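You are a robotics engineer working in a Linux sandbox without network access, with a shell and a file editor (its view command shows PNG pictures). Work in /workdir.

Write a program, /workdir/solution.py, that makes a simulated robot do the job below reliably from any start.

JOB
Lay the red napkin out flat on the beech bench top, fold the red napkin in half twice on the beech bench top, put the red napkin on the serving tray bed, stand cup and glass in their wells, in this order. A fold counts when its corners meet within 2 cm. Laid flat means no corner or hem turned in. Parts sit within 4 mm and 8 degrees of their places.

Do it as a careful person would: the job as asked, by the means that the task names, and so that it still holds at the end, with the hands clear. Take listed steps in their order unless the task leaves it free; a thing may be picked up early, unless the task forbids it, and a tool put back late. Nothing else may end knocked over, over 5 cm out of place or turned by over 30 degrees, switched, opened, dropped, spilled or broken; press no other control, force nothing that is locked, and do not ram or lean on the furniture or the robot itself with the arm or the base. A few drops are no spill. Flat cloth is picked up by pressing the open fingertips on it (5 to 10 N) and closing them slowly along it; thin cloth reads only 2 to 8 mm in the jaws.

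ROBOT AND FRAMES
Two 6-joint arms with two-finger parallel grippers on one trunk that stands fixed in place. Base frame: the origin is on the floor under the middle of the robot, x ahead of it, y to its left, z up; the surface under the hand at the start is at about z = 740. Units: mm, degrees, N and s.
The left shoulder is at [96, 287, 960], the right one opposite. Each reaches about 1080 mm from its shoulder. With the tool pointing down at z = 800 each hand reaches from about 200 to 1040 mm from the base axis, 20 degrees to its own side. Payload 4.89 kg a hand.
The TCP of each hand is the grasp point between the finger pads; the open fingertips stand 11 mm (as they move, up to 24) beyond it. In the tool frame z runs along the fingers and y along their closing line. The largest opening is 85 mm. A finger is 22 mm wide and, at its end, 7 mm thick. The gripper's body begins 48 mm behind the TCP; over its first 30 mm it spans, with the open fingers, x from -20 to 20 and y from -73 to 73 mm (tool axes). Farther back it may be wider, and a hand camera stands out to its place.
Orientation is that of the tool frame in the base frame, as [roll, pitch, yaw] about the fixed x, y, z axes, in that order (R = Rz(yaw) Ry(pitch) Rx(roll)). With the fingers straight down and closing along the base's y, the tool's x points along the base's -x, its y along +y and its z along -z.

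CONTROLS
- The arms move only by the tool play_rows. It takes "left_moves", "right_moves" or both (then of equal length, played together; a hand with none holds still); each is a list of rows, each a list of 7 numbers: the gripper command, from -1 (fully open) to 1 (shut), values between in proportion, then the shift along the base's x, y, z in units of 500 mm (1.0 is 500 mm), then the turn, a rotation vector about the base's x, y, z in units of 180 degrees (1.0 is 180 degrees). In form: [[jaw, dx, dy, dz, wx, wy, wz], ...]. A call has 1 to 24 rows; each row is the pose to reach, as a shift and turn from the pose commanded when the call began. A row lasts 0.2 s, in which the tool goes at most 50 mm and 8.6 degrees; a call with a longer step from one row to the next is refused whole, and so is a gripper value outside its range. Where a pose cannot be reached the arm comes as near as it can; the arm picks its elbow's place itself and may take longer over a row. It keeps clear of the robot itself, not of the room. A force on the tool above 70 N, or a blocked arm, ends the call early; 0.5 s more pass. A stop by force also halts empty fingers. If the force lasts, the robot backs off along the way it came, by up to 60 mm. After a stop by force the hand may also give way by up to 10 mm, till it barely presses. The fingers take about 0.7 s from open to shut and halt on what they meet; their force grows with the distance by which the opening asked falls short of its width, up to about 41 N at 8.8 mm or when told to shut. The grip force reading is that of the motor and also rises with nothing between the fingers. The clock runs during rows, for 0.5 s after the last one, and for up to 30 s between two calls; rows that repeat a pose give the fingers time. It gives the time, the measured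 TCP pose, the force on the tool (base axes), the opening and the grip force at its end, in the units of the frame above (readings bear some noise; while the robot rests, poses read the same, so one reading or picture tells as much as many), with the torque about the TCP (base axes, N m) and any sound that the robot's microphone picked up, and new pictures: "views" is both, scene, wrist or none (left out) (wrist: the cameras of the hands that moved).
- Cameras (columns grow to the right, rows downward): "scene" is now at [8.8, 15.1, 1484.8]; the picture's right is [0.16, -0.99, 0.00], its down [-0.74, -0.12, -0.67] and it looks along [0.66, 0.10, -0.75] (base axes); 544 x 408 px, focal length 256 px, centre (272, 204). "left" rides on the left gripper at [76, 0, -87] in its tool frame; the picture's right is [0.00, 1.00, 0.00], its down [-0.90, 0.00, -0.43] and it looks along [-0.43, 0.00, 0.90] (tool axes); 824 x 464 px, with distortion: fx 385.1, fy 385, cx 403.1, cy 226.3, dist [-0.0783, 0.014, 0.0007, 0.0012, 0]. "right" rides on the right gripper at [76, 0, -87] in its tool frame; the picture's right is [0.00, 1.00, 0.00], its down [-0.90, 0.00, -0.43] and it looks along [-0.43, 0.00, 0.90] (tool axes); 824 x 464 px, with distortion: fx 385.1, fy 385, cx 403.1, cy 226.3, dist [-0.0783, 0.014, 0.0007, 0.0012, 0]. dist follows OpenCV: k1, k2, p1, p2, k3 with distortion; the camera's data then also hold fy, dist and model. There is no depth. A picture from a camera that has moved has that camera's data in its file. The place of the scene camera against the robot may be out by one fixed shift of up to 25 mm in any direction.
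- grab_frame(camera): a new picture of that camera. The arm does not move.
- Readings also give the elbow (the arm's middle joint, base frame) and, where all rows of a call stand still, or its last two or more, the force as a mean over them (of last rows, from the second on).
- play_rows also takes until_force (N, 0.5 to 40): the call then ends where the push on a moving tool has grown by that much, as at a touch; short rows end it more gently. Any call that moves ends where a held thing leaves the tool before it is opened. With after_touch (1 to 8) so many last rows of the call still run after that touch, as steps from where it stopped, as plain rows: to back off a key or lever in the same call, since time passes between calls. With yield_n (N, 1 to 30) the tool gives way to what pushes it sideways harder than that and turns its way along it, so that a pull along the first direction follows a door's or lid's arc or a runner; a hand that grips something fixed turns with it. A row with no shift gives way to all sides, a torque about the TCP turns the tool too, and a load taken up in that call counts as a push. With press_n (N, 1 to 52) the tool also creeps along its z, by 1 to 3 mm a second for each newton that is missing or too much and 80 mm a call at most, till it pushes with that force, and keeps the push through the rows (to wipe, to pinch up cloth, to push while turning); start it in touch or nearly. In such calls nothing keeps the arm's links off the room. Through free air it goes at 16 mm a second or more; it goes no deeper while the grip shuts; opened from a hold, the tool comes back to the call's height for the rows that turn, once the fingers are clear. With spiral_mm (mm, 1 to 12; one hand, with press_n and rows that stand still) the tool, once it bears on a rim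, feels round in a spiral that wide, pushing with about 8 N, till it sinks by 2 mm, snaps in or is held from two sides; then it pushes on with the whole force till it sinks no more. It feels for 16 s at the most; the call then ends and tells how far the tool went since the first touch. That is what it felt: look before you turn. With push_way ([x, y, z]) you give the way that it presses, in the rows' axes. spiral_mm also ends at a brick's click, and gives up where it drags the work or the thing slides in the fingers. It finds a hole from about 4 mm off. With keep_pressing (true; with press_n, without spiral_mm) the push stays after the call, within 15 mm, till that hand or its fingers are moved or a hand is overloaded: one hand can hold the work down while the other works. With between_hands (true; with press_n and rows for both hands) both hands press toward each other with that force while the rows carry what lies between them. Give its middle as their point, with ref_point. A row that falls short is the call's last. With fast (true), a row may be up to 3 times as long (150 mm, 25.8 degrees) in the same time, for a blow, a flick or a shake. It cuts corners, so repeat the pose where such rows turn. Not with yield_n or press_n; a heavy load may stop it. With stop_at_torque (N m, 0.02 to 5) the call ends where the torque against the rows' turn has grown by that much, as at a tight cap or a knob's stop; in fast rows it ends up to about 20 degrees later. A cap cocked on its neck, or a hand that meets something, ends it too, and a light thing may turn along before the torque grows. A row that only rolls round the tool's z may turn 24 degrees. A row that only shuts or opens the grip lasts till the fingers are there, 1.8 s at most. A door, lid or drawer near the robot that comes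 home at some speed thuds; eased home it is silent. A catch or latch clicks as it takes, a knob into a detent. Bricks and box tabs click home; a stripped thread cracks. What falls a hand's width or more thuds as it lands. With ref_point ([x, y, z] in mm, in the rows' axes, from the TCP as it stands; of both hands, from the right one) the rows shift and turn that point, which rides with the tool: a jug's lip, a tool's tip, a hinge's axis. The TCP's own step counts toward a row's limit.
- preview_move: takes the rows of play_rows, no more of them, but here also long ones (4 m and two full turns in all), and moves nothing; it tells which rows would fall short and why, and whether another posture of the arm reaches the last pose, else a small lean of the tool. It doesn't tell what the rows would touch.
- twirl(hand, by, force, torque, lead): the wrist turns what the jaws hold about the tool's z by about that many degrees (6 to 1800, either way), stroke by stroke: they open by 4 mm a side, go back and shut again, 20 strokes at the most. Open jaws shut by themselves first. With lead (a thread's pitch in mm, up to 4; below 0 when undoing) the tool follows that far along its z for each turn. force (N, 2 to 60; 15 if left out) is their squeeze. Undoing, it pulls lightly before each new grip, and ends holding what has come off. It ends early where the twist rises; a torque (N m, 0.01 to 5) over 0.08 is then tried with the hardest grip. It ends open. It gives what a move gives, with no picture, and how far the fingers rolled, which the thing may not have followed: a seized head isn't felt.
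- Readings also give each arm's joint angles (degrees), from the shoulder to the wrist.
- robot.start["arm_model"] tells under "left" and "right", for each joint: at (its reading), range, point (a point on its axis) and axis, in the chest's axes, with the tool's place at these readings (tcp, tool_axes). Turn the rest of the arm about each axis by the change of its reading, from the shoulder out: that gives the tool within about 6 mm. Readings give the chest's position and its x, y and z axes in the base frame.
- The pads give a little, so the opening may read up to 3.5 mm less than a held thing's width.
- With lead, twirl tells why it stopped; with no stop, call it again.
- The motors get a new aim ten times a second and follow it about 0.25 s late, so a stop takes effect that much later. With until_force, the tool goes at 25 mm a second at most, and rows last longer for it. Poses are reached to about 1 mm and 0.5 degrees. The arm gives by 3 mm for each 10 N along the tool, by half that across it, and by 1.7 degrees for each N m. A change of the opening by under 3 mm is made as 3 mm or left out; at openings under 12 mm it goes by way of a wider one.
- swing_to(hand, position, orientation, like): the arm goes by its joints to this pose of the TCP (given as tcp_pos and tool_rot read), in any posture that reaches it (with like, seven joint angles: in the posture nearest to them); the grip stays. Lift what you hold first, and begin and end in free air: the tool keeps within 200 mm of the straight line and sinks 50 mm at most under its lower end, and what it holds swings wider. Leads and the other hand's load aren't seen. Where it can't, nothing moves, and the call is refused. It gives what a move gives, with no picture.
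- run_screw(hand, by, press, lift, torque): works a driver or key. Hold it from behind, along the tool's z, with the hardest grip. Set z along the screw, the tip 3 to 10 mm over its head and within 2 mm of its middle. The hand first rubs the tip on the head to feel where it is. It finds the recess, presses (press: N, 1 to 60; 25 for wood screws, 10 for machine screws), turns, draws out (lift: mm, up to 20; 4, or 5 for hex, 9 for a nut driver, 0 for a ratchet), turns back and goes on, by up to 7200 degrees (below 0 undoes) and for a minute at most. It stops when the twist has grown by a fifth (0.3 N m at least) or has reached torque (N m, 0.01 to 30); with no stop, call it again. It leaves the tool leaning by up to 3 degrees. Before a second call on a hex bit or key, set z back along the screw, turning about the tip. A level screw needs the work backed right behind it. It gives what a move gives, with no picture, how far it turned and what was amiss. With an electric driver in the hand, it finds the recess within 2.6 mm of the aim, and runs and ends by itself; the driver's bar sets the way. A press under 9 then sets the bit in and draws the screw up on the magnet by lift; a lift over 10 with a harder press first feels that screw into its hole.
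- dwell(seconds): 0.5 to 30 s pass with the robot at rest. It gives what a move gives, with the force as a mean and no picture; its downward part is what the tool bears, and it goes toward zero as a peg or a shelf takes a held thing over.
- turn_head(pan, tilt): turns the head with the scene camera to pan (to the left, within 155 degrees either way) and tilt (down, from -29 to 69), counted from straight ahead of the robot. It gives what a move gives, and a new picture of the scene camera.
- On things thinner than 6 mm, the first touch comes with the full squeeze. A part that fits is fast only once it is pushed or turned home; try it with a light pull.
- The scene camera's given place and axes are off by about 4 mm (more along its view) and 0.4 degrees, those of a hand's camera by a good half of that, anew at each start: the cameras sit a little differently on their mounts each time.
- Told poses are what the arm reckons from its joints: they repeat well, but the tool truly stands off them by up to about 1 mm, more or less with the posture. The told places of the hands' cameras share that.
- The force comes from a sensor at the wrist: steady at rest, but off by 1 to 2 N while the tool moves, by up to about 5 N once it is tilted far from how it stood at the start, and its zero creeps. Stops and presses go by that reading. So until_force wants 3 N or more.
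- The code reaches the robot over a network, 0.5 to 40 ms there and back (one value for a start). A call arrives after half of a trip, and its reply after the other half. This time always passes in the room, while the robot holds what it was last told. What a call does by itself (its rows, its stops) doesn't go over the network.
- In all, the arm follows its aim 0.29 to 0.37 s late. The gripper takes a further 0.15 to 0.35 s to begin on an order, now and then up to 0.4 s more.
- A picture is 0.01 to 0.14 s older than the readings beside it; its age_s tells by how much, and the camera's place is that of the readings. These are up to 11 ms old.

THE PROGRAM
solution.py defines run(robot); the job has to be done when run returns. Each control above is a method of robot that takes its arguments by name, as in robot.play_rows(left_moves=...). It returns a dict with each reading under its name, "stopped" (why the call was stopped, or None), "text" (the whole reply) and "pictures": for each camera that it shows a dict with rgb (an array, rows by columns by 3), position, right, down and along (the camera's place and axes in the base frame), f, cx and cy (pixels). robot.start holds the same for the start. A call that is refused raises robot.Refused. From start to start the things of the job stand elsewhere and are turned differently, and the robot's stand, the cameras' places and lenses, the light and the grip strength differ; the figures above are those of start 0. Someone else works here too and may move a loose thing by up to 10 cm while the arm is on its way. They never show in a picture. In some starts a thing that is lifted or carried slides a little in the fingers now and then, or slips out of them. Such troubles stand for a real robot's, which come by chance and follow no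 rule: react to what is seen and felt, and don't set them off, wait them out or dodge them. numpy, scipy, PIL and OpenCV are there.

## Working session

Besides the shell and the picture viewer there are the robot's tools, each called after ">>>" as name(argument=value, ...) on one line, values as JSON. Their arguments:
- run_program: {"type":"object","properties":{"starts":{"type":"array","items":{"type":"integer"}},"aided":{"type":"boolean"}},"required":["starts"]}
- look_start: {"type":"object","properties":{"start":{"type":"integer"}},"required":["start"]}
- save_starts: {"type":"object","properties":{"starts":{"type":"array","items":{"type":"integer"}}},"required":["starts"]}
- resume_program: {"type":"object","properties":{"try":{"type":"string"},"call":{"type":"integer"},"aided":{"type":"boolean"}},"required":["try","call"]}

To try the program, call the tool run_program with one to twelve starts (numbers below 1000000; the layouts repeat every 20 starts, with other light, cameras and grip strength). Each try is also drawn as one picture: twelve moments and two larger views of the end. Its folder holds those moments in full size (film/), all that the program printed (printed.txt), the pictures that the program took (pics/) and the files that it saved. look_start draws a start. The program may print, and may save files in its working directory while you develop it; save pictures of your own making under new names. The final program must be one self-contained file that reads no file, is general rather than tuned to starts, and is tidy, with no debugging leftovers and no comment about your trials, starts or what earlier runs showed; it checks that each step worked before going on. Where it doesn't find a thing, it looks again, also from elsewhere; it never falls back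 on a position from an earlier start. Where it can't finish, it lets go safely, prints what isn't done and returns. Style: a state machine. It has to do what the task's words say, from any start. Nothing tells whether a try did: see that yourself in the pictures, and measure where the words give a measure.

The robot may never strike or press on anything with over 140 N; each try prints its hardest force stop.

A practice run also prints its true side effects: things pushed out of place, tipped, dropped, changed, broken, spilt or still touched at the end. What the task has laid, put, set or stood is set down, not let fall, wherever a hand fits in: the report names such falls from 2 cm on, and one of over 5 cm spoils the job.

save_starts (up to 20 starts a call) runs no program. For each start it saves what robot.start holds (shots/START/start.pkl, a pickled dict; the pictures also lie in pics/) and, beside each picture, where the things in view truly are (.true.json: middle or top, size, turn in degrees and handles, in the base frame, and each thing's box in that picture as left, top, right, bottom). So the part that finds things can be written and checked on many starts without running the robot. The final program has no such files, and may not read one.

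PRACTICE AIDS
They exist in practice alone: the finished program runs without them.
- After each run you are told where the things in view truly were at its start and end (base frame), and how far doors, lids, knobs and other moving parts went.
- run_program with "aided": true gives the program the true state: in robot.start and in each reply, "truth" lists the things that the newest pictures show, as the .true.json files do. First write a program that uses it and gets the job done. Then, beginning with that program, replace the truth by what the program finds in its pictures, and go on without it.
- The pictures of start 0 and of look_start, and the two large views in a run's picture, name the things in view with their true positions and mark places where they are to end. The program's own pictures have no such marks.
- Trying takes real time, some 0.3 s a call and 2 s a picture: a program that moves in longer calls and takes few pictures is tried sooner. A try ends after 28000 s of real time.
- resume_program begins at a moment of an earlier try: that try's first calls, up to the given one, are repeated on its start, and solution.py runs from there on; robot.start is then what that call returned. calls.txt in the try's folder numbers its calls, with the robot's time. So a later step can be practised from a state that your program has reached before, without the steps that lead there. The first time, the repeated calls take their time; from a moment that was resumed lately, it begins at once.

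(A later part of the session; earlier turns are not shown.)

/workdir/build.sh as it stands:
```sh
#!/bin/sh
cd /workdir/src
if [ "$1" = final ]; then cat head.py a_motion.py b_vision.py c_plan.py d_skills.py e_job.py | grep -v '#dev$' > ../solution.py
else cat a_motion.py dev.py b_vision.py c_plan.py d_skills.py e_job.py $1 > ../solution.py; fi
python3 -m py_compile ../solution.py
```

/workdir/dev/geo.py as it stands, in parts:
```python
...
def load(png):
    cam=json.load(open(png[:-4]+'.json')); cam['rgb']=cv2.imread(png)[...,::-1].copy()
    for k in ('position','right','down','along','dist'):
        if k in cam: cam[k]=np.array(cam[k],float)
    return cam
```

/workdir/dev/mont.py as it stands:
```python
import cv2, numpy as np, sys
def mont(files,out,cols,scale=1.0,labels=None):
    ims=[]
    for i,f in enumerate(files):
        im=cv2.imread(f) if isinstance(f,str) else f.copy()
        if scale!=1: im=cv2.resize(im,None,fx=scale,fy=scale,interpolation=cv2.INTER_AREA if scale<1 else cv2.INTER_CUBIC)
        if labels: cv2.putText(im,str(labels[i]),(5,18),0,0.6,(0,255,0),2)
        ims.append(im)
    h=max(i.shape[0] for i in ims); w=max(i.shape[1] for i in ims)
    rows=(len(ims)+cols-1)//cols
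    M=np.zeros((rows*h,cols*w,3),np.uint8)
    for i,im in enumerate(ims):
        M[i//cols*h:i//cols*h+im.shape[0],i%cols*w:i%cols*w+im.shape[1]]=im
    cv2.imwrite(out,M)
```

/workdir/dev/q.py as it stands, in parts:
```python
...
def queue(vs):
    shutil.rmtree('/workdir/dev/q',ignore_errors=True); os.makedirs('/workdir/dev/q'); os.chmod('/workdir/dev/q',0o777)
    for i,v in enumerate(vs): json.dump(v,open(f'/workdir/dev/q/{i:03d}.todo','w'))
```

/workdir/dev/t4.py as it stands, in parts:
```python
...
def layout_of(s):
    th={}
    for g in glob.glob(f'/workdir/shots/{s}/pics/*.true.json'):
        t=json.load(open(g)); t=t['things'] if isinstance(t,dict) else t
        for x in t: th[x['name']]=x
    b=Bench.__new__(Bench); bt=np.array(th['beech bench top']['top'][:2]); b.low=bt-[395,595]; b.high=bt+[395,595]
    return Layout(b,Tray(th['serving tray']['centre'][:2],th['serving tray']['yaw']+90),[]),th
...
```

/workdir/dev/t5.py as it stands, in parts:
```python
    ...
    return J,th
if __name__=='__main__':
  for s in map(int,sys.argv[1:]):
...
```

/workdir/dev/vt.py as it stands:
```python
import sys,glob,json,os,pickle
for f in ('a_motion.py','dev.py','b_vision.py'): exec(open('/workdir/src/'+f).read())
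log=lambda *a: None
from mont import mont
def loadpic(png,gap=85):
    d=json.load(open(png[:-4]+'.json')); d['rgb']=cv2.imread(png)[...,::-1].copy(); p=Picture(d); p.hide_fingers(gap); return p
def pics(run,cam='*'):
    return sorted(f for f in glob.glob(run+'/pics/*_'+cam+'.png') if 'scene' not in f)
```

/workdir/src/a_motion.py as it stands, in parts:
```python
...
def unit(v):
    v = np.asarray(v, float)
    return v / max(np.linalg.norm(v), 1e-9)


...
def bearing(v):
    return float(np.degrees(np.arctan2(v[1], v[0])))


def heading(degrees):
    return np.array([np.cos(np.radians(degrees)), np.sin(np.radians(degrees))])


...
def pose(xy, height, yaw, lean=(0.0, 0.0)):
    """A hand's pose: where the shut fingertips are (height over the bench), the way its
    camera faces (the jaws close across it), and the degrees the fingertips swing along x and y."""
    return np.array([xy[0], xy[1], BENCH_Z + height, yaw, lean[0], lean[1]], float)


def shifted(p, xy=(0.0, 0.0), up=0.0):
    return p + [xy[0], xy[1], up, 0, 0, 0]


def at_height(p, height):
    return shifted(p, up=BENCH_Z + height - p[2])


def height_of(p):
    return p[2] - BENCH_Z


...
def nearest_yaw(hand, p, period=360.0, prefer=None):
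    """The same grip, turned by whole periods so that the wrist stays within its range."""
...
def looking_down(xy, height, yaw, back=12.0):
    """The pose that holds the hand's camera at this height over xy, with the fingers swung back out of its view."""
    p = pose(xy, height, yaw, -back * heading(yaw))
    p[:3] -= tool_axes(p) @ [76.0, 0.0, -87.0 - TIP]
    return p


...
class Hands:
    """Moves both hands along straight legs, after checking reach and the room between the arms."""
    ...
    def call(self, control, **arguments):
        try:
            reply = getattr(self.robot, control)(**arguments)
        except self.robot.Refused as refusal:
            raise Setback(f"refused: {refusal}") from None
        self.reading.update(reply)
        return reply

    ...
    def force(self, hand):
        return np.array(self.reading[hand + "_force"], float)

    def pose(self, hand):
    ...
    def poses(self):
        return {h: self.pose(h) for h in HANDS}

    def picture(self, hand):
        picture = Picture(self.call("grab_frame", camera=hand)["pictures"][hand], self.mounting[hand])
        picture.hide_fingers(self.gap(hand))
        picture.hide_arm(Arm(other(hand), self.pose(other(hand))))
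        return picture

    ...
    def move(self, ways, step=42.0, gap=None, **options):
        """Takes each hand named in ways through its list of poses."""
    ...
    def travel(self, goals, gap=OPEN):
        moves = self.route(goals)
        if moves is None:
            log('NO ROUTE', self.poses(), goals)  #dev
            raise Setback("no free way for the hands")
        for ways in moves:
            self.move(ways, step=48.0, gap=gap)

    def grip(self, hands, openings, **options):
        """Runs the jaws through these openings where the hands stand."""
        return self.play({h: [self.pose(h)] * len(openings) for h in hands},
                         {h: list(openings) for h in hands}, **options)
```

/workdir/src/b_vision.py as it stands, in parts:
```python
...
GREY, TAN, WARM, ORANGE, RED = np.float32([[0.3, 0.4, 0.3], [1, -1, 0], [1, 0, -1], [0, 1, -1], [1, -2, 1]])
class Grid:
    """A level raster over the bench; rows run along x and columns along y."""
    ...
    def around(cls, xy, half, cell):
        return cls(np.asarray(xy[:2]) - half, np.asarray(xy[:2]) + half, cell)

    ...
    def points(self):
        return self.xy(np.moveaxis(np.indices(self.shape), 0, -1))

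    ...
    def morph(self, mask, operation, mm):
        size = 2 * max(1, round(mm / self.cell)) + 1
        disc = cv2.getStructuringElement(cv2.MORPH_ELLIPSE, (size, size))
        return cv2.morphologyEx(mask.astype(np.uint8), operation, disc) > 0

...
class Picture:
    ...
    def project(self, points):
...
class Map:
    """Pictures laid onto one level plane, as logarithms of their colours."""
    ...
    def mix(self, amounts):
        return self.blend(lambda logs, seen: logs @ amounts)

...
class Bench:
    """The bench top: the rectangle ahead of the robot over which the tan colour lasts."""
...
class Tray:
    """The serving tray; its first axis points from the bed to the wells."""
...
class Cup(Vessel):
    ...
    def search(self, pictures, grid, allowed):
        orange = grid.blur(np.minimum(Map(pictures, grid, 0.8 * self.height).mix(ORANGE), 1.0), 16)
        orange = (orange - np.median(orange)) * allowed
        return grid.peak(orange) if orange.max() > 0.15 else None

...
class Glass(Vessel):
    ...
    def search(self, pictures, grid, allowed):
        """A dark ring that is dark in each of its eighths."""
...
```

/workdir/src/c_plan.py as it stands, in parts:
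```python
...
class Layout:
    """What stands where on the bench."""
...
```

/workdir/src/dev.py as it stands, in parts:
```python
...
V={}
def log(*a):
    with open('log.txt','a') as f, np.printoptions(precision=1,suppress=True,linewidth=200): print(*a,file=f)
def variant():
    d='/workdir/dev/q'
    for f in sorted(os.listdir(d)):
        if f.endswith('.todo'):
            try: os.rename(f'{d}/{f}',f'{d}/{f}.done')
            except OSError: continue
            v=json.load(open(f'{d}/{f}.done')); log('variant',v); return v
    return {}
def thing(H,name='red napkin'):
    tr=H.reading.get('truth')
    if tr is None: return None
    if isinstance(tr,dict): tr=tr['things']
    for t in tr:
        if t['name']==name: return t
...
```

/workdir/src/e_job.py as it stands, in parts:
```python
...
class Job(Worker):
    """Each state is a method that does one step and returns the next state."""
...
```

```bash
cd /workdir; grep -h differs runs/051_*/log.txt | awk '{printf "%s ", $2}'; echo; tail -22 runs/051_start9/log.txt | cut -c1-220; tail -14 runs/051_start9/calls.txt | tr '\n' ';'; echo; tail -8 runs/051_start8/log.txt | cut -c1-220
```

```text
1813.5 7535.25 1770.75 2544.75 4641.75 4608.0 7179.75 4407.75 895.5 8525.25 4268.25 4443.75 3676.5 4113.0 3156.75 2895.75 1298.25 2227.5 1071.0 3159.0 6869.25 1131.75 0.0 0.0 1046.25 2459.0 2515.0 2470.0 2301.0 2509.0 706.5 1782.0 5022.0 1606.5 3678.75 648.0 0.0 1930.5 2596.5 1815.75 632.25 8813.25 8795.25 774.0 8385.75 3321.0 2367.0 2479.5 4450.5 
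calibrated right [ 482.  -285.1   -0.5    0.7] [0.1 0.1] misfit 0.07
== clear_workplace 45.8
  circle 28.0 [ 0.4  0.  28.3] round 0.76
  circle 28.0 [-0.6  0.8 28.8] round 0.76
gripped cup t 61.0 | l [477.0, -174.0, 767.4, -59.8, -0.1, -0.1] F[0.0, 0.0, 0.3] gap 54.4 ff 27.4 | r [430.2, -479.9, 1059.8, 0.2, -0.2, -0.1] F[0.3, 0.1, -0.1] gap 85.1 ff 0.1
touched True -0.5 carrying -1.0 t 76.9 | l [394.1, 715.9, 766.5, 18.3, 0.0, -0.1] F[-0.2, 0.1, 0.4] gap 53.6 ff 24.8 | r [430.2, -480.0, 1059.8, 0.2, -0.2, -0.1] F[0.6, 0.3, -0.1] gap 85.1 ff 0.0
== clear_workplace 80.4
  circle 24.3 [ 0.  -0.2 24.6] round 1.0
SETBACK stopped: stopped in row 3 (left hand): the force on the tool passed its limit at 70 N (the readings are from after the stop); the commanded pose is now the measured one
== recover 84.2
== survey 86.7
SETBACK stopped: stopped in row 3 (left hand): the force on the tool passed its limit at 84 N (the readings are from after the stop); the commanded pose is now the measured one
== recover 87.6
== survey 90.7
SETBACK stopped: stopped in row 3 (left hand): the force on the tool passed its limit at 76 N (the readings are from after the stop); the commanded pose is now the measured one
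== recover 91.7
== survey 94.8
SETBACK stopped: stopped in row 3 (left hand): the force on the tool passed its limit at 70 N (the readings are from after the stop); the commanded pose is now the measured one
== recover 95.8
== survey 98.8
SETBACK stopped: stopped in row 4 (left hand): the force on the tool passed its limit at 70 N (the readings are from after the stop); the commanded pose is now the measured one
== recover 100.0
51 85.8 s play_rows;52 86.7 s play_rows;53 87.6 s play_rows;54 89.9 s play_rows;55 90.7 s play_rows;56 91.7 s play_rows;57 93.8 s play_rows;58 94.8 s play_rows;59 95.8 s play_rows;60 97.9 s play_rows;61 98.8 s play_rows;62 100.0 s play_rows;63 102.4 s play_rows;64 104.7 s play_rows;
T hang t 370.3 [[378, -118, 1248], [326, -67, 942], [440, -114, 772], [415, -89, 936]] open 0.1 top 1257.0 pairs [ 91.9 167.8 480. ]
T laid t 377.3 [[805, -363, 776], [513, -263, 746], [446, -109, 741], [584, -154, 766]] open 0.4 top 785.0 pairs [131.6 147.3 441.2]
tail [ 447.3 -108.8] 438
pinched t 391.6 | l [492.4, -212.5, 741.7, -78.7, 0.6, -0.2] F[1.5, 0.0, 7.8] gap 0.8 ff 26.6 | r [803.3, -363.5, 769.9, 31.7, -0.0, -0.1] F[-0.2, 0.2, -0.3] gap 1.6 ff 26.6
== hang_from_slant 391.6
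lay [ 602. -248.] 0 True
SETBACK the left hand has no cloth
== recover 398.0
```

View /workdir/runs/051_start9/film.png

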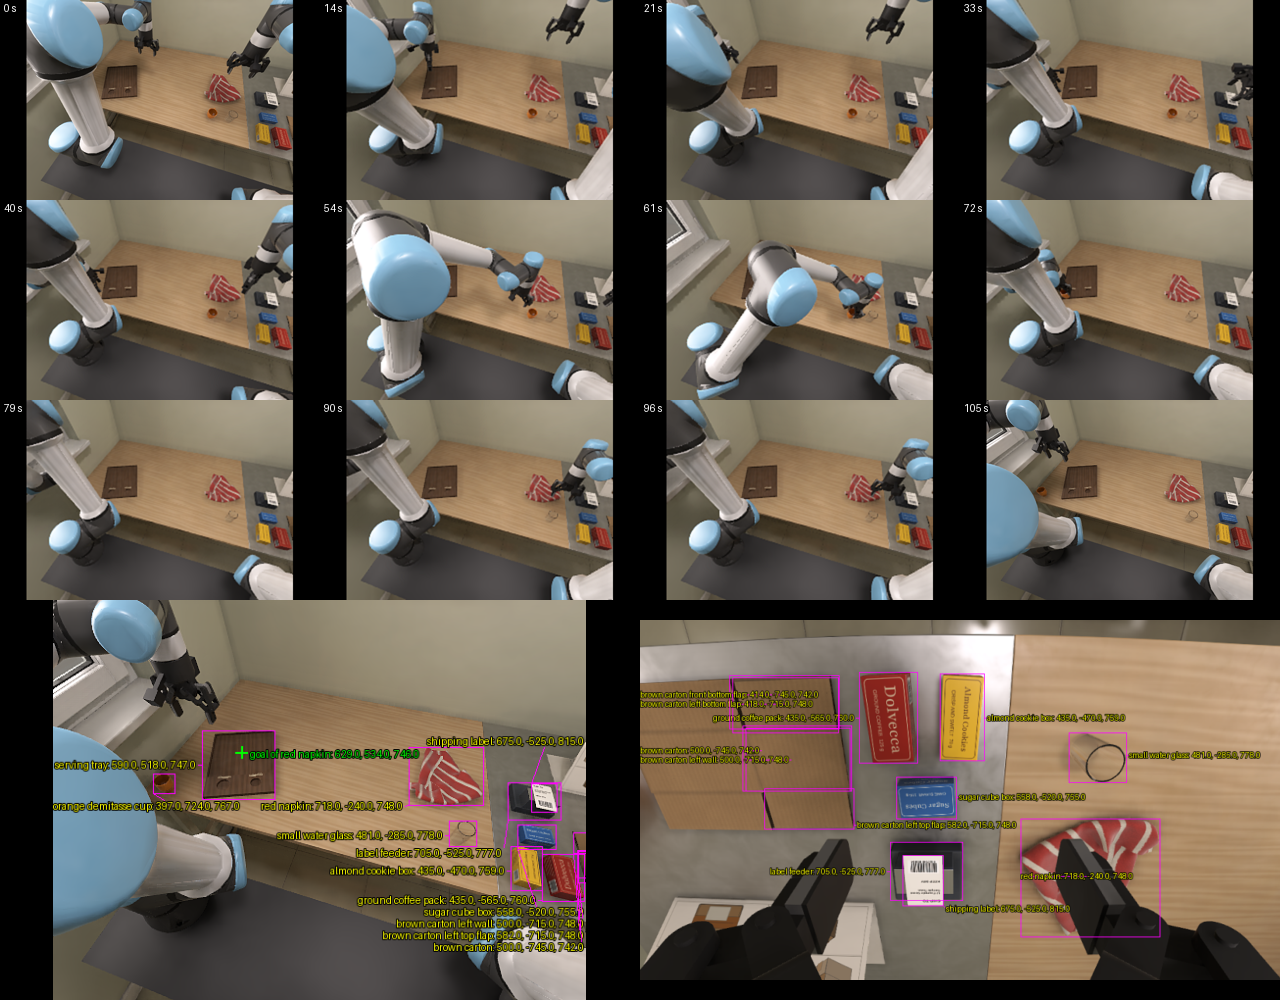

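```bash
cd /workdir/dev; ls ../runs/051_start9/pics | grep left.png | tr '\n' ' '; python3 - <<'E'
from mont import mont
import glob
fs=sorted(glob.glob('/workdir/runs/051_start9/pics/*_left.png'))
fs=[fs[i] for i in (0,1,2,len(fs)-2)]
mont(fs,'m.png',2,0.9,[f[-12:] for f in fs])
E
```

```text
000_left.png 002_left.png 005_left.png 009_left.png 012_left.png 016_left.png 021_left.png 025_left.png 047_left.png 
```

View /workdir/dev/m.png

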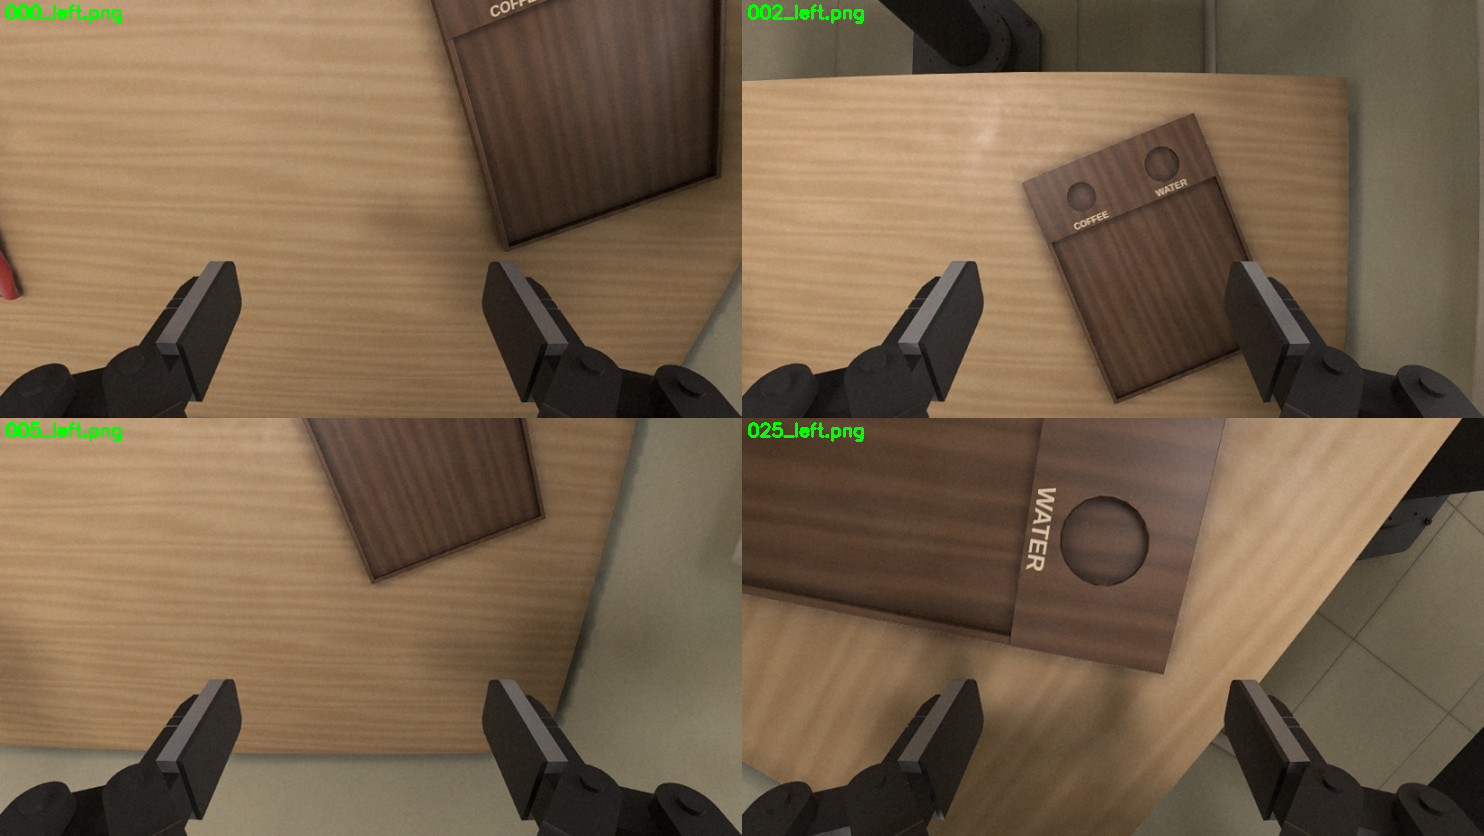

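```bash
cd /workdir/dev; python3 - <<'E'
from t4 import *
ims=[]
for s in range(20):
    d=json.load(open(glob.glob(f'/workdir/shots/{s}/pics/*scene.json')[0])); L,th=layout_of(s)
    print(s,L.bench.high.tolist(),round(bearing(d['along'])),end='; ')
for s in (0,10,8,7,12,19):
    im=cv2.imread(glob.glob(f'/workdir/shots/{s}/pics/*scene.png')[0])[:260,:250]; im=cv2.resize(im,None,fx=2,fy=2,interpolation=cv2.INTER_CUBIC); cv2.putText(im,str(s),(5,20),0,0.7,(0,255,0),2); ims.append(im)
cv2.imwrite('m.png',np.vstack([np.hstack(ims[:3]),np.hstack(ims[3:])]))
E
```

```text
0 [1275.0, 895.0] 9; 1 [1075.0, 795.0] 17; 2 [1225.0, 895.0] 18; 3 [1175.0, 845.0] 19; 4 [1225.0, 895.0] 14; 5 [1175.0, 845.0] 19; 6 [1175.0, 745.0] 10; 7 [1125.0, 895.0] 23; 8 [1075.0, 695.0] 8; 9 [1125.0, 795.0] 16; 10 [1275.0, 745.0] 9; 11 [1075.0, 745.0] 13; 12 [1175.0, 695.0] 7; 13 [1125.0, 795.0] 15; 14 [1125.0, 695.0] 7; 15 [1125.0, 795.0] 18; 16 [1225.0, 845.0] 18; 17 [1225.0, 845.0] 19; 18 [1125.0, 745.0] 12; 19 [1225.0, 845.0] 18; 
```

View /workdir/dev/m.png

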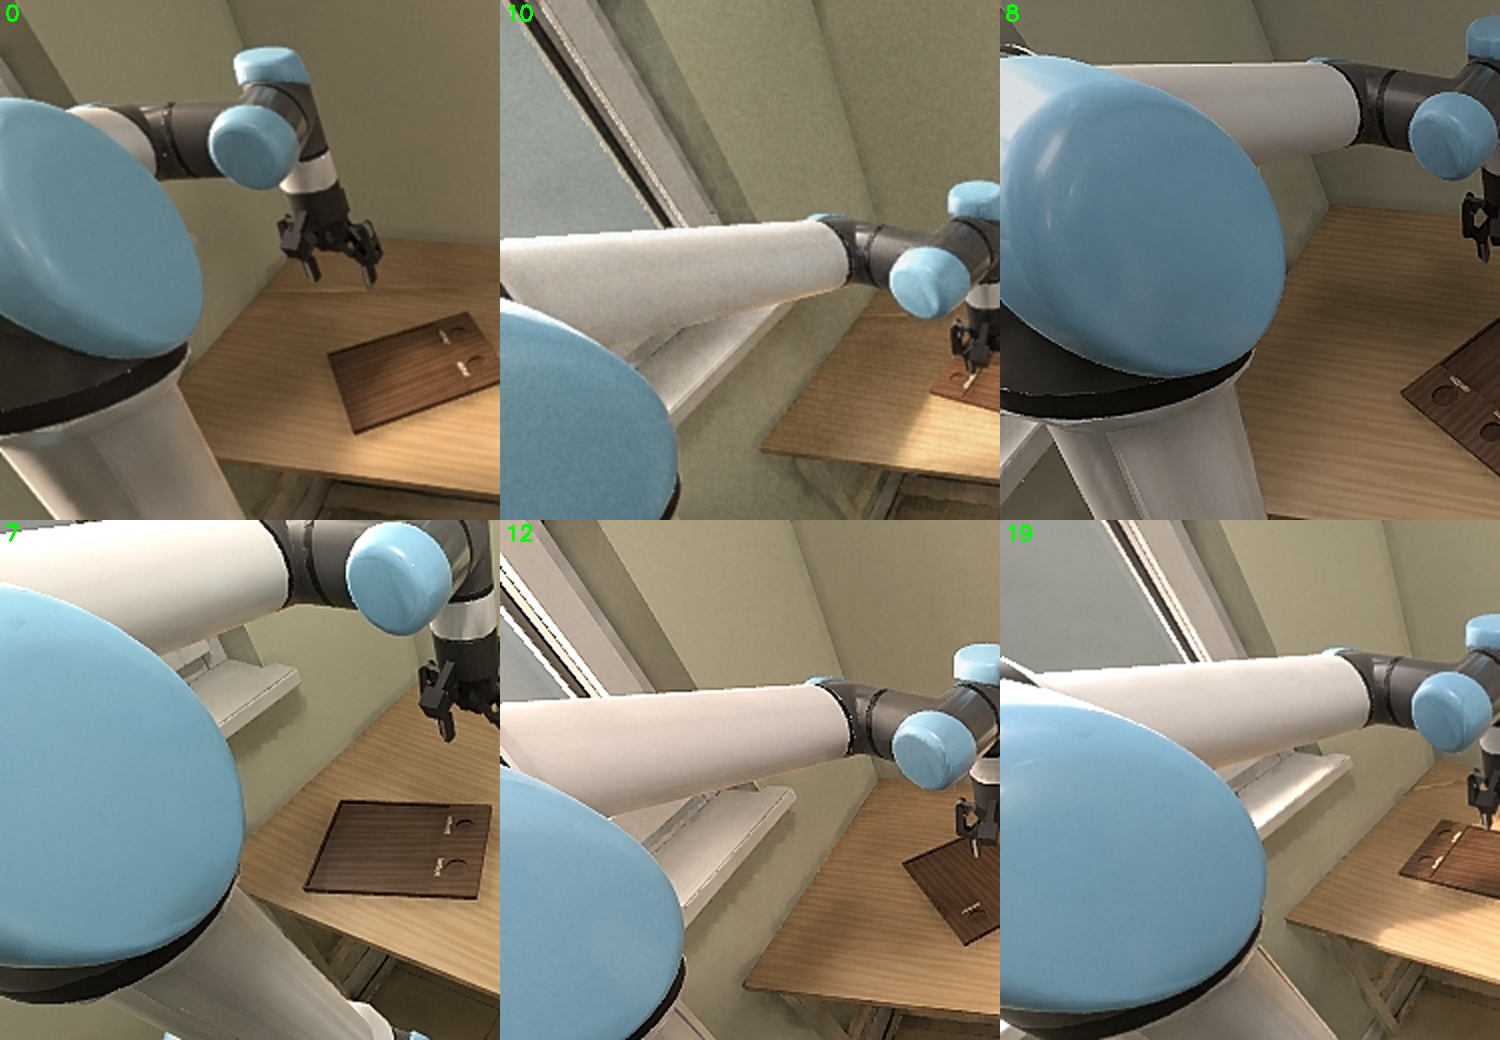

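```bash
cd /workdir/dev; python3 - <<'E'
from t4 import *
A=[];b=[]
for s,(u,v) in ((7,(299,668-520)),(12,(795-500,790-520)),(19,(1351-1000,756-520))):
    d=json.load(open(glob.glob(f'/workdir/shots/{s}/pics/*scene.json')[0])); L,th=layout_of(s)
    r=unit(np.array(d['along'])+(u/2-d['cx'])/d['f']*np.array(d['right'])+(v/2-d['cy'])/d['f']*np.array(d['down']))
    o=np.array(d['position'])-np.r_[L.bench.high,0]; M=np.eye(3)-np.outer(r,r); A.append(M); b.append(M@o)
    print([ (o+r*(z-o[2])/r[2]).round() for z in (1000,1030,1060)])
print(np.linalg.lstsq(np.vstack(A),np.hstack(b),rcond=None)[:2])
E
```

```text
[array([-479., -105., 1000.]), array([-520., -152., 1030.]), array([-561., -200., 1060.])]
[array([-483.,  -90., 1000.]), array([-525., -127., 1030.]), array([-568., -164., 1060.])]
[array([-475.,  -78., 1000.]), array([-522., -123., 1030.]), array([-568., -169., 1060.])]
(array([-433.58621325,  -45.1193271 ,  968.47264172]), array([132.67386476]))
```

```bash
cd /workdir; cat > dev/sm.py <<'E'
import sys,glob,re
# compact summary of logs: sm.py run [starts]
run=sys.argv[1]
for d in sorted(glob.glob(f'/workdir/runs/{run}_start*'),key=lambda d:int(d.split('start')[1])):
    s=d.split('start')[1]
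    if len(sys.argv)>2 and s not in sys.argv[2:]: continue
    out=[]
    for l in open(d+'/log.txt'):
        w=l.split()
        if l.startswith('== '):
            n={'pick_tip':'TIP','hang_from_slant':'SL','hang_from_corners':'CO','relay':'RE','square_up':'SQ','first_fold':'F1','second_fold':'F2','serve_napkin':'TOW','serve_vessel':'V','mend_corner':'MEND','unfold':'UNF'}.get(w[1])
            if n: out.append(n)
            t=w[2]
        elif l.startswith('tail'): out.append('t'+w[-1])
        elif l.startswith('pinched'):
            g=re.findall(r'gap ([\d.-]+)',l); out.append('('+'/'.join(x for x in g if float(x)<20)+')')
        elif l.startswith('quad share'):
            f=lambda k:[float(x) for x in re.search(k+r' \[(.*?)\]',l).group(1).split()]
            out.append(f"[{float(w[2]):.2f}"+(f" s{min(f('sides')):.0f} b{max(f('blunt')):.0f} d{max(f('dents')):.0f} x{max(f('diag'))-min(f('diag')):.0f}]" if float(w[2])>0.85 else ']'))
        elif l.startswith('T FOLD') or l.startswith('T SERVED'): out.append('<'+w[1][-1]+' '+' '.join(l.split('pairs')[1].strip(' []\n').split()[:3 if w[1]!='FOLD1' else 2])+'>')
        elif l.startswith('SETBACK'): out.append('!'+''.join(w[-2:])[:14] if 'stopped' not in l else '!slip' if 'held thing' in l else '!FORCE')
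        elif l.startswith('vessel off') or l.startswith('served off'): out.append(' '.join(w[2:]))
    print(s,'T'+t+':',*out)
E
python3 dev/sm.py 051
```

```text
0 T534.5: [0.37] TIP (3.5) t284 (2.0) t418 (2.0/2.0) SL t302 (1.5/1.5) CO [0.72] RE !hasmoved [0.73] RE !hasmoved [0.73] RE !hasmoved [0.73] RE !hasmoved [0.73] TIP (1.5) t379 (3.5/1.5) t333 (3.3/3.3) t320 (2.0/2.4) t437 (2.0/2.0) SL t312 (2.0/2.0) CO
2 T520.5: !slip [0.36] TIP (7.2) t467 (2.0/1.6) SL t285 (1.6/1.6) CO [0.58] TIP (1.6) t442 (2.4/1.6) SL t269 (2.0/1.6) CO [0.61] TIP (9.6) t366 (8.0/7.2) t447 (7.6/6.8) SL t306 (1.6/2.0) CO [0.66] RE (1.6/9.6) [0.91 s316 b12 d12 x31] RE !hasmoved [0.91 s314 b11 d17 x27] RE !hasmoved [0.91 s313 b10 d16 x27] RE
3 T444.4: [0.36] TIP (3.5) t260 (6.6) t380 (2.3/2.0) SL t307 (2.3/3.9) CO [0.64] RE (5.5/2.7) [0.94 s321 b4 d9 x5] RE (2.0/3.5) [0.99 s337 b5 d11 x16] SQ [1.01 s343 b6 d15 x0] F1 (3.5/2.7) <1 5.7 9.8> F2 !hasmoved <1 5.7 9.8> F2 !hasmoved <1 5.7 9.8> F2 !hasmoved <1 5.7 9.8> F2 !hasmoved <1 5.7 9.8> F2 !hasmoved
4 T522.4: [0.37] TIP (6.7) t445 (5.5/1.9) SL t294 (1.9/1.9) CO [0.85 s300 b5 d26 x26] RE (1.9/2.2) [1.01 s342 b15 d16 x26] RE !hasmoved [1.01 s344 b19 d19 x12] RE !hasmoved [1.00 s344 b19 d17 x14] RE !hasmoved [1.01 s345 b18 d18 x14] TIP (1.9) t385 (6.7/1.9) t374 (3.0/3.0) t356 (8.5/3.0) t407 (8.5/10.7) SL t295 (8.5/1.9) CO [0.78] RE !hasmoved
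5 T521.7: [0.36] TIP (6.9) t426 (2.4/2.1) SL t308 (2.1/2.1) CO [0.82] RE (2.1/2.4) [0.99 s340 b17 d19 x15] RE (3.6/2.1) [1.00 s323 b4 d17 x10] RE !hasmoved [1.00 s343 b14 d17 x13] RE !hasmoved [1.00 s342 b14 d16 x14] TIP (1.5) t434 (6.9/1.5) SL !slip [0.39] TIP (2.1) t334 (2.4/1.5) t402 (2.4/2.1) SL t292 (2.1/1.5) CO [0.73] RE
7 T522.1: [0.36] TIP (2.9) t246 (3.6) t412 (1.2/2.9) SL t286 (1.2/1.7) CO [0.70] RE !hasmoved [0.71] RE (1.9/2.9) [0.94 s307 b5 d4 x7] RE !hasmoved [0.95 s309 b3 d5 x10] RE !hasmoved [0.95 s309 b3 d5 x10] TIP (1.7) t393 (1.9/1.7) t416 (1.9/1.9) SL t310 (1.7/1.7) CO [0.86 s296 b6 d12 x8] RE (1.7/1.9) [0.98 s334 b9 d14 x16] RE !hasmoved
8 T398.0: [0.37] TIP (3.6) t291 (2.1) t439 (2.1/2.1) SL t317 (2.1/1.6) CO [0.90 s296 b14 d23 x40] RE !hasmoved [0.91 s292 b14 d21 x35] RE !hasmoved [0.91 s293 b13 d22 x33] RE !hasmoved [0.91 s293 b13 d21 x36] RE !hasmoved [0.91 s292 b13 d22 x34] TIP (1.6) t438 (0.8/1.6) SL !nocloth
9 T100.0: !FORCE !FORCE !FORCE !FORCE !FORCE
10 T523.9: [0.37] TIP (7.3) t429 (4.4/2.1) SL t158 !withinreach [0.34] TIP (2.9) t309 (6.5/2.9) t268 (2.9) t290 (3.6) t314 (2.9/2.1) t382 (6.0/2.1) SL t268 (6.5/2.1) CO !slip [0.62] TIP (6.0) t294 (8.1)
12 T507.1: [0.37] TIP (0.7) t461 (2.4/0.7) SL t302 (2.0/0.7) CO [0.90 s296 b3 d12 x38] RE !hasmoved [0.91 s297 b3 d12 x37] RE !hasmoved [0.91 s297 b4 d12 x37] RE !hasmoved [0.91 s297 b4 d13 x37] RE !hasmoved [0.90 s297 b3 d12 x36] TIP (5.4) t363 (2.4/2.4) t367 (2.0/2.4) t392 (2.0/2.4) SL t245 (2.0/2.0) CO [0.67] RE (6.5/8.8) [0.98 s343 b26 d20 x4] RE !hasmoved
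15 T518.7: [0.38] TIP (2.8) t425 (2.5/2.8) SL t271 (2.0/2.8) CO [0.83] RE !hasmoved [0.84] RE !hasmoved [0.83] RE !hasmoved [0.83] RE !hasmoved [0.83] TIP (2.8) t369 (2.8/2.5) t339 (2.0/4.0) t271 (7.2) t393 (2.8/2.5) SL t225 (2.8/4.0) CO [0.67] RE !hasmoved
17 T295.6: !hasmoved !itwas [0.36] TIP (2.0) t444 (4.8/2.0) SL t301 (2.0/2.0) CO [0.81] RE !hasmoved [0.81] RE !hasmoved [0.81] RE !hasmoved
```

```bash
cd /workdir; python3 -c "
import json,glob
f=sorted(glob.glob('runs/051_start4/pics/*right.json'))[12]; print(f,json.load(open(f)).keys())"; grep -c grab_frame runs/051_start4/calls.txt; ls runs/051_start4/pics/*.png | wc -l
```

```text
runs/051_start4/pics/127_right.json dict_keys(['position', 'right', 'down', 'along', 'f', 'cx', 'cy', 'fy', 'dist', 'model', 'age_s'])
77
80
```

```bash
cd /workdir/dev; cat > sn.py <<'E'
# sn.py run tag start:index ... -> top-down views of what the program saw at logged moments
from vt import *
import re
def timed(d):
    ts=[float(l.split()[1]) for l in open(d+'/calls.txt') if 'grab_frame' in l]
    fs=sorted(glob.glob(d+'/pics/*.png'))[3:]
    return list(zip(ts,fs))
def colour(P,g,z=2.):
    m=Map(P,g,z)
    return np.ascontiguousarray(np.dstack([np.exp(m.mix(np.float32(v)))-6 for v in np.eye(3)[::-1]]).clip(0,255).astype(np.uint8))
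def moments(d,tag):
    out=[];t0=0
    for l in open(d+'/log.txt'):
        if l.startswith('== '): t0=float(l.split()[2])
        if l.startswith('T '+tag): out.append((t0,float(l.split()[3]),np.array(eval(l[l.index('[['):l.index(']]')+2]))))
    return out
if __name__=='__main__':
    run,tag=sys.argv[1:3]; ims=[]; half=float(os.environ.get('HALF',240)); px=int(os.environ.get('PX',380))
    for a in sys.argv[3:]:
        s,idx=a.split(':'); d=f'/workdir/runs/{run}_start{s}'; M=moments(d,tag)
        for i in (range(len(M)) if idx=='*' else map(int,idx.split(','))):
            t0,t1,oc=M[i]
            P=[loadpic(f) for t,f in timed(d) if t0<t<=t1+0.05 and 'scene' not in f]
            c=(oc[:,:2].min(0)+oc[:,:2].max(0))/2
            if tag=='FOLD1' or tag=='FOLD2' or tag=='SERVED':
                g=Grid.around(c,330,3.); m=Map(P,g,2.); r=g.morph((m.mix(RED)>0.45)&m.seen,cv2.MORPH_CLOSE,8); lab,n=ndimage.label(r); k=1+np.argmax(ndimage.sum(r,lab,range(1,n+1))); c=g.points()[lab==k].mean(0)
            g=Grid.around(c,half,2*half/px); im=colour(P,g)
            for q in oc: cv2.circle(im,tuple(((q[:2]-g.low)/g.cell)[::-1].astype(int).tolist()),3,(255,0,0),-1)
            im=np.ascontiguousarray(im[::-1,::-1][:px,:px]); cv2.putText(im,f'{s}:{i}',(3,15),0,0.55,(0,255,0),2); ims.append(im)
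    n=int(os.environ.get('COLS',4))
    while len(ims)%n: ims.append(ims[0]*0)
    cv2.imwrite('m.png',np.vstack([np.hstack(ims[i:i+n]) for i in range(0,len(ims),n)]))
E
python3 sn.py 051 inspected 4:1,2 5:1,2,3 12:6,7 7:3,7 3:1,2,3
```

```text
(no output)
```

View /workdir/dev/m.png

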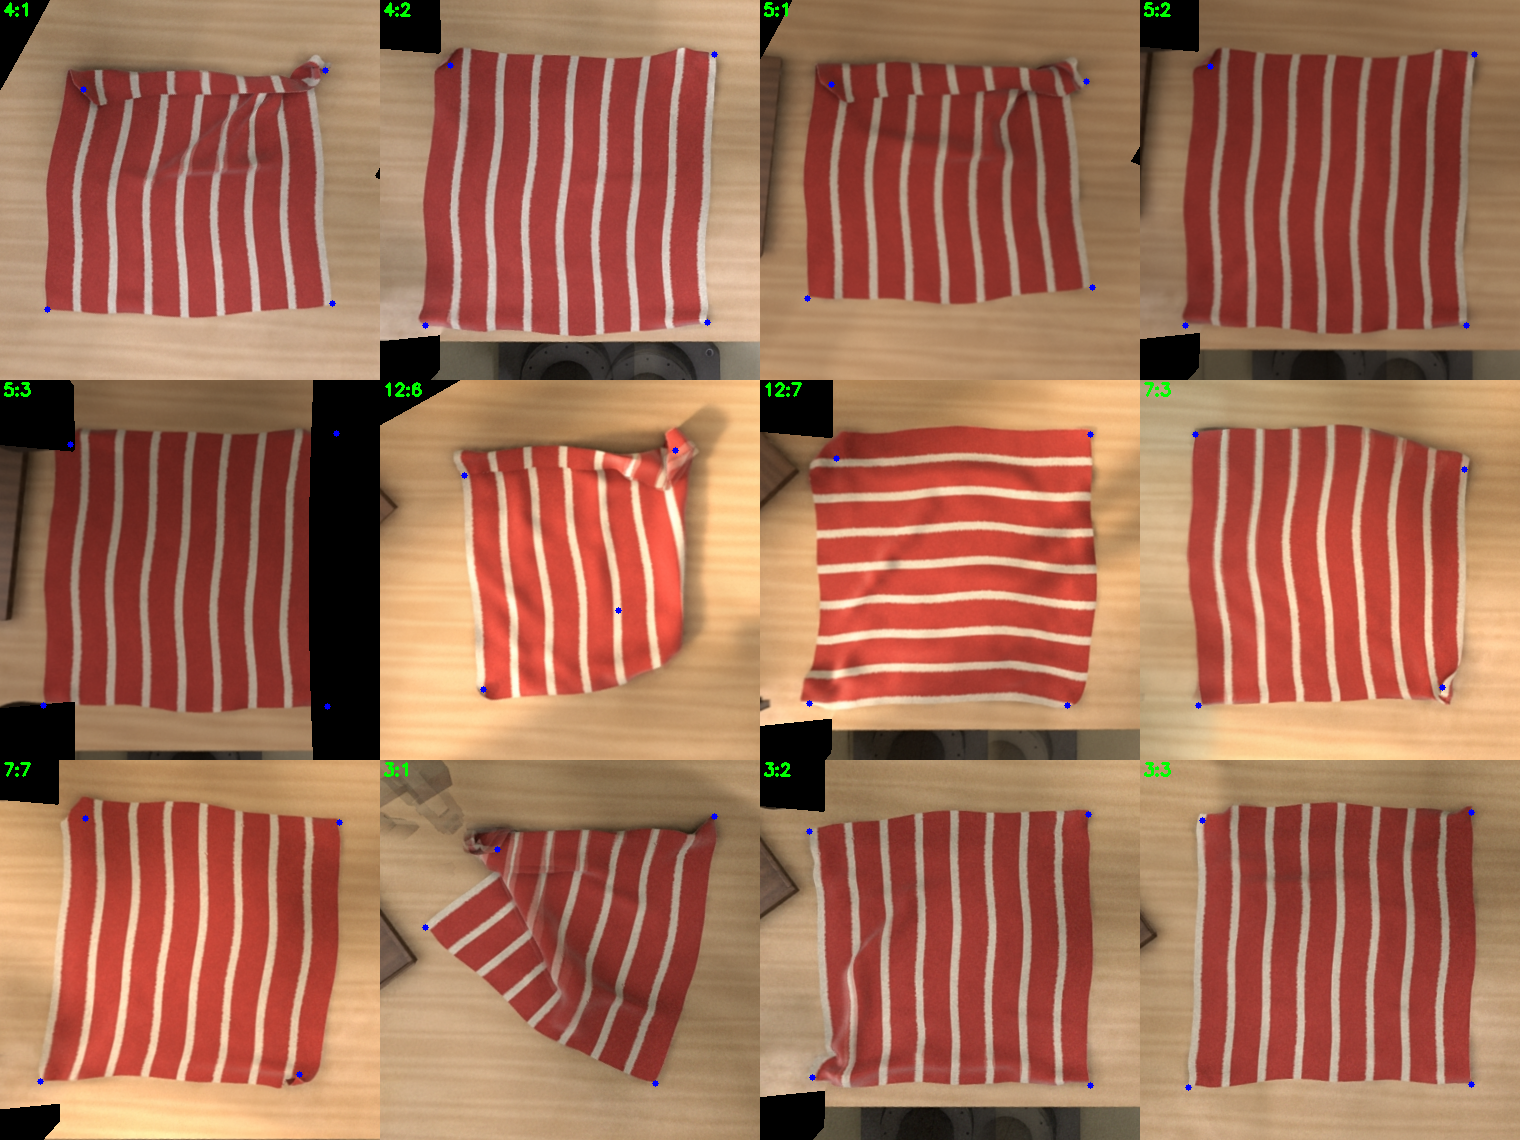

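```bash
cd /workdir; for s in 4 5 12 7 3 2; do echo "-- $s"; grep -A7 "^relay side" runs/051_start$s/log.txt | grep -E "T hang|stretched" | cut -c1-125; done; cd dev; python3 - <<'E'
from sn import *
ims=[]
for s,i,k in ((4,2,None),(5,2,None),(12,7,None),(7,7,None),(3,3,None),(5,4,None)):
    d=f'/workdir/runs/051_start{s}'; t0,t1,oc=moments(d,'inspected')[i]
    P=[loadpic(f) for t,f in timed(d) if t0<t<=t1+0.05 and 'scene' not in f]
    q=oc[np.argmax(oc[:,0]+oc[:,1])]; print(s,oc.tolist())
    g=Grid.around(q,50,0.4); im=colour(P,g); cv2.circle(im,(125,125),3,(255,0,0),-1); ims.append(im[::-1,::-1][:250,:250])
cv2.imwrite('m.png',np.hstack(ims))
E
```

```text
-- 4
T hang t 237.3 [[862, -180, 780], [855, 150, 790], [838, 180, 1101], [839, -176, 1101]] open 0.09 top 1114.0 pairs [312.9 321
-- 5
T hang t 242.7 [[825, -208, 780], [820, 121, 793], [803, 153, 1101], [802, -200, 1103]] open 0.1 top 1117.0 pairs [310.1 323.
T hang t 273.9 [[398, -194, 1104], [399, 146, 1116], [411, 168, 774], [408, -188, 778]] open 0.08 top 1116.0 pairs [326.2 340
-- 12
T hang t 489.9 [[792, 3, 1118], [842, -3, 792], [796, -302, 778], [798, -252, 1110]] open 0.12 top 1118.0 pairs [255.2 302.8 
stretched from 271 to 291 t 491.6 | l [793.5, 23.2, 1100.8, -89.2, 6.7, -4.2] F[0.5, -2.3, -0.4] gap 1.7 ff 22.8 | r [798.9, 
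-- 7
T hang t 302.5 [[798, -138, 1101], [799, 160, 1103], [803, 161, 773], [855, -140, 787]] open 0.09 top 1116.0 pairs [298.  305
stretched from 288 to 299 t 304.1 | l [799.0, 151.1, 1100.9, -90.1, -0.2, 0.1] F[-0.4, -2.4, 0.0] gap 1.9 ff 15.4 | r [798.1,
T hang t 501.6 [[789, 179, 1124], [796, -141, 1113], [810, -187, 797], [790, 140, 786]] open 0.09 top 1125.0 pairs [319.6 320
stretched from 307 to 313 t 503.1 | l [802.4, 158.4, 1102.0, -91.3, -0.1, -0.1] F[-0.4, -2.1, -0.5] gap 1.7 ff 36.1 | r [794.
-- 3
T hang t 269.0 [[797, 94, 1107], [795, -252, 1100], [811, -248, 775], [805, 95, 795]] open 0.1 top 1113.0 pairs [312.1 325.4 
T hang t 298.8 [[416, 81, 777], [412, -275, 776], [426, -281, 1120], [423, 54, 1100]] open 0.11 top 1120.0 pairs [324.2 335.6
-- 2
T hang t 466.7 [[796, 145, 783], [880, -182, 815], [870, -176, 1109], [805, 129, 1108]] open 0.11 top 1115.0 pairs [294.2 311
stretched from 301 to 313 t 468.2 | l [796.7, 117.9, 1100.1, -76.3, 3.2, -1.5] F[-0.2, -1.8, -0.2] gap 1.6 ff 36.7 | r [870.3
4 [[793, -184, 741], [779, 149, 756], [450, 180, 741], [454, -176, 741]]
5 [[757, -213, 741], [742, 121, 754], [415, 153, 741], [415, -203, 741]]
12 [[417, 65, 746], [726, 30, 741], [757, -291, 744], [414, -262, 754]]
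7 [[408, 188, 741], [417, -139, 757], [735, -189, 749], [741, 132, 741]]
3 [[466, 77, 741], [469, -281, 741], [813, -281, 758], [803, 59, 741]]
5 [[785, -196, 744], [771, 140, 757], [442, 174, 741], [441, -185, 741]]
```

View /workdir/dev/m.png

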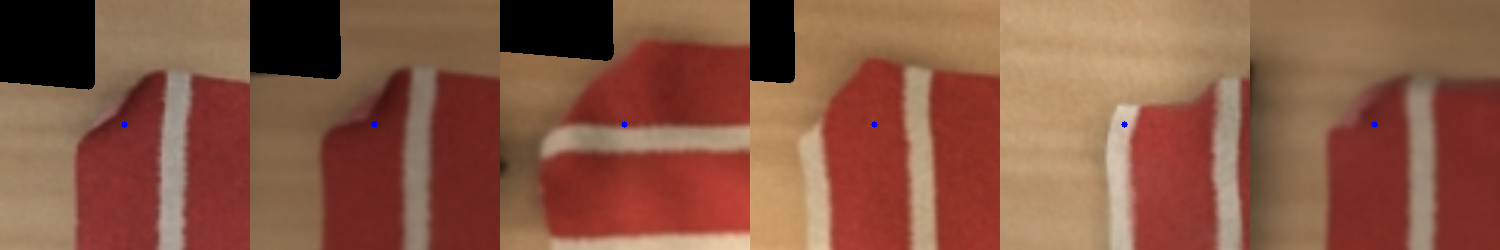

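```bash
cd /workdir; grep -n "^== " runs/051_start4/log.txt | sed -n 8,16p | tr '\n' ' '; awk '$2>244 && $2<256' runs/051_start4/calls.txt | tr '\n' ';'; grep layout runs/051_start4/log.txt | head -1
cat > src/x_m1.py <<'E'

def setup(robot, low, high, tray):
    V.update(variant())
    J=Job(robot); b=Bench.__new__(Bench); b.low,b.high=np.array(low,float),np.array(high,float)
    J.layout=Layout(b,Tray(tray[:2],tray[2]),()); return J,J.hands
def oc(H):
    H.call('grab_frame',camera='scene'); return np.array(thing(H)['own_corners'],float)
def closeup(J,xy,tag,hand,yaws,h=170,ahead=0):
    for yaw in yaws:
        p=nearest_yaw(hand,looking_down(xy-h*np.tan(np.radians(ahead))*heading(yaw),h,yaw,12-ahead))
        J.hands.travel({hand:p},gap=85); P=J.hands.picture(hand); u,v=P.project(np.r_[xy,745]).astype(int)
        im=np.pad(P.rgb,((100,100),(100,100),(0,0)))[v:v+200,u:u+200,::-1]; cv2.imwrite(f'c_{tag}_{int(yaw)}.png',cv2.resize(im,None,fx=2,fy=2,interpolation=cv2.INTER_CUBIC))
def run(robot):
    J,H=setup(robot,(435,-295),(1225,895),(673,481,253))
    C=oc(H); print(C.tolist()); k=1
    out=unit(C[k,:2]-C[(k+2)%4,:2]); tip=C[(k+2)%4,:2]+495*out
    H.travel({'right':Hands.REST['right']})
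    if V.get('look'):
        closeup(J,C[k,:2],'a','left',[45,-45,135],h=150,ahead=30)
    for z,press in V['sweeps']:
        yaw=bearing(out)+90
        a=nearest_yaw('left',pose(tip-50*out,z,yaw),180)
        if press:
            hold=nearest_yaw('right',pose(tip-230*out,4,yaw),180)
            H.travel({'left':at_height(a,40),'right':at_height(hold,40)},gap=0)
            H.move({'right':[hold]},step=20); H.grip(['right'],[0]*5,press_n=8,keep_pressing=True)
        else: H.travel({'left':at_height(a,40)},gap=0)
        H.move({'left':[a]},step=20)
        if press:
            H.grip(['left'],[0]*4,press_n=press); a=H.pose('left')
            H.move({'left':[shifted(a,62*out)]},step=6,press_n=press)
        else: H.move({'left':[shifted(a,62*out)]},step=6)
        print('end',H.force('left'),height_of(H.pose('left')).round(1),oc(H)[k])
        H.move({h:[at_height(p,60)] for h,p in H.poses().items() if height_of(p)<50})
        print(z,press,oc(H).tolist())
        closeup(J,tip-10*out,f'b{z}_{press}','left',[45],h=150,ahead=30)
E
./build.sh x_m1.py; cd dev;  python3 -c "from q import queue; queue([{'look':1,'sweeps':[[4,0],[4,2]]}])"
```

```text
36:== hang_from_one 129.4 42:== hang_from_slant 163.1 48:== hang_from_corners 190.0 53:== inspect 205.8 56:== relay 213.2 61:== inspect 244.9 64:== relay 249.3 68:== recover 253.1 69:== survey 256.3 110 244.9 s play_rows;111 247.4 s play_rows;112 247.4 s grab_frame;113 249.3 s play_rows;114 249.3 s grab_frame;115 253.1 s play_rows;116 253.1 s grab_frame;117 255.0 s play_rows;layout [ 438. -298.] [1226.  890.] [674. 478.] 254 [562.5 -32.5] [ 624. -196.] [ 841.1 -124.5] [638.   2.]
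```

>>> resume_program(try="051_start4", call=114, aided=true)

```text
start 4: the program ran to its end; ended at 306 s after 29 calls; force stops 0; side effects: none; picture: runs/052_start4/film.png
truly, at the start (base frame, mm): red napkin middle [834.0, -132.0, 747.0], its own corners [[769.0, -12.0, 741.0], [893.0, -176.0, 755.0], [840.0, -86.0, 752.0], [960.0, -114.0, 749.0]], 36% lying open; beech bench top top [830.0, 300.0, 740.0], turned 90.0 degrees; serving tray bed top [685.0, 521.0, 746.0], turned 163.0 degrees; serving tray middle [673.0, 481.0, 747.0], turned 163.0 degrees; orange demitasse cup middle [550.0, -47.0, 767.0], turned 2.0 degrees; small water glass middle [626.0, -195.0, 778.0], turned 71.0 degrees; almond cookie box middle [535.0, -370.0, 759.0], turned -3.0 degrees; shipping label middle [775.0, -425.0, 815.0], turned -90.0 degrees; sugar cube box middle [658.0, -420.0, 755.0], turned -87.0 degrees
truly, at the end (base frame, mm): red napkin middle [626.0, 6.0, 742.0], its own corners [[803.0, -166.0, 743.0], [798.0, 164.0, 757.0], [465.0, 189.0, 741.0], [458.0, -169.0, 741.0]], 94% lying open; beech bench top top [830.0, 300.0, 740.0], turned 90.0 degrees; serving tray bed top [685.0, 521.0, 746.0], turned 163.0 degrees; serving tray middle [673.0, 481.0, 747.0], turned 163.0 degrees; orange demitasse cup middle [493.0, 743.0, 767.0], turned 60.0 degrees; small water glass middle [499.0, 572.0, 778.0], turned 121.0 degrees; almond cookie box middle [535.0, -370.0, 759.0], turned -3.0 degrees
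truly, parts that move: brown carton left wall turns from 90 (shut) to 0 (open) degrees: 2 at the start, 2 to 2 on the way, 2 at the end; brown carton left top flap turns from 90 (shut) to 0 (open) degrees: 0 at the start, 0 to 0 on the way, 0 at the end; brown carton left bottom flap turns from 90 (shut) to 0 (open) degrees: 0 at the start, 0 to 0 on the way, 0 at the end; brown carton front top flap turns from 90 (shut) to 0 (open) degrees: 0 at the start, 0 to 0 on the way, 0 at the end; brown carton front bottom flap turns from 90 (shut) to 0 (open) degrees: 0 at the start, 0 to 0 on the way, 0 at the end
[[793.0, -184.0, 741.0], [779.0, 149.0, 756.0], [450.0, 180.0, 741.0], [454.0, -176.0, 741.0]]
[ WARN:0@614.085] global loadsave.cpp:1063 imwrite_ Unsupported depth image for selected encoder is fallbacked to CV_8U.
end [ 0.   0.1 -0.6] 4.0 [791. 160. 757.]
4 0 [[793.0, -184.0, 741.0], [791.0, 160.0, 757.0], [450.0, 180.0, 741.0], [454.0, -176.0, 741.0]]
end [-1.4 -1.9  2.9] 1.2 [816. 188. 740.]
4 2 [[803.0, -166.0, 743.0], [798.0, 164.0, 757.0], [465.0, 189.0, 741.0], [458.0, -169.0, 741.0]]
```

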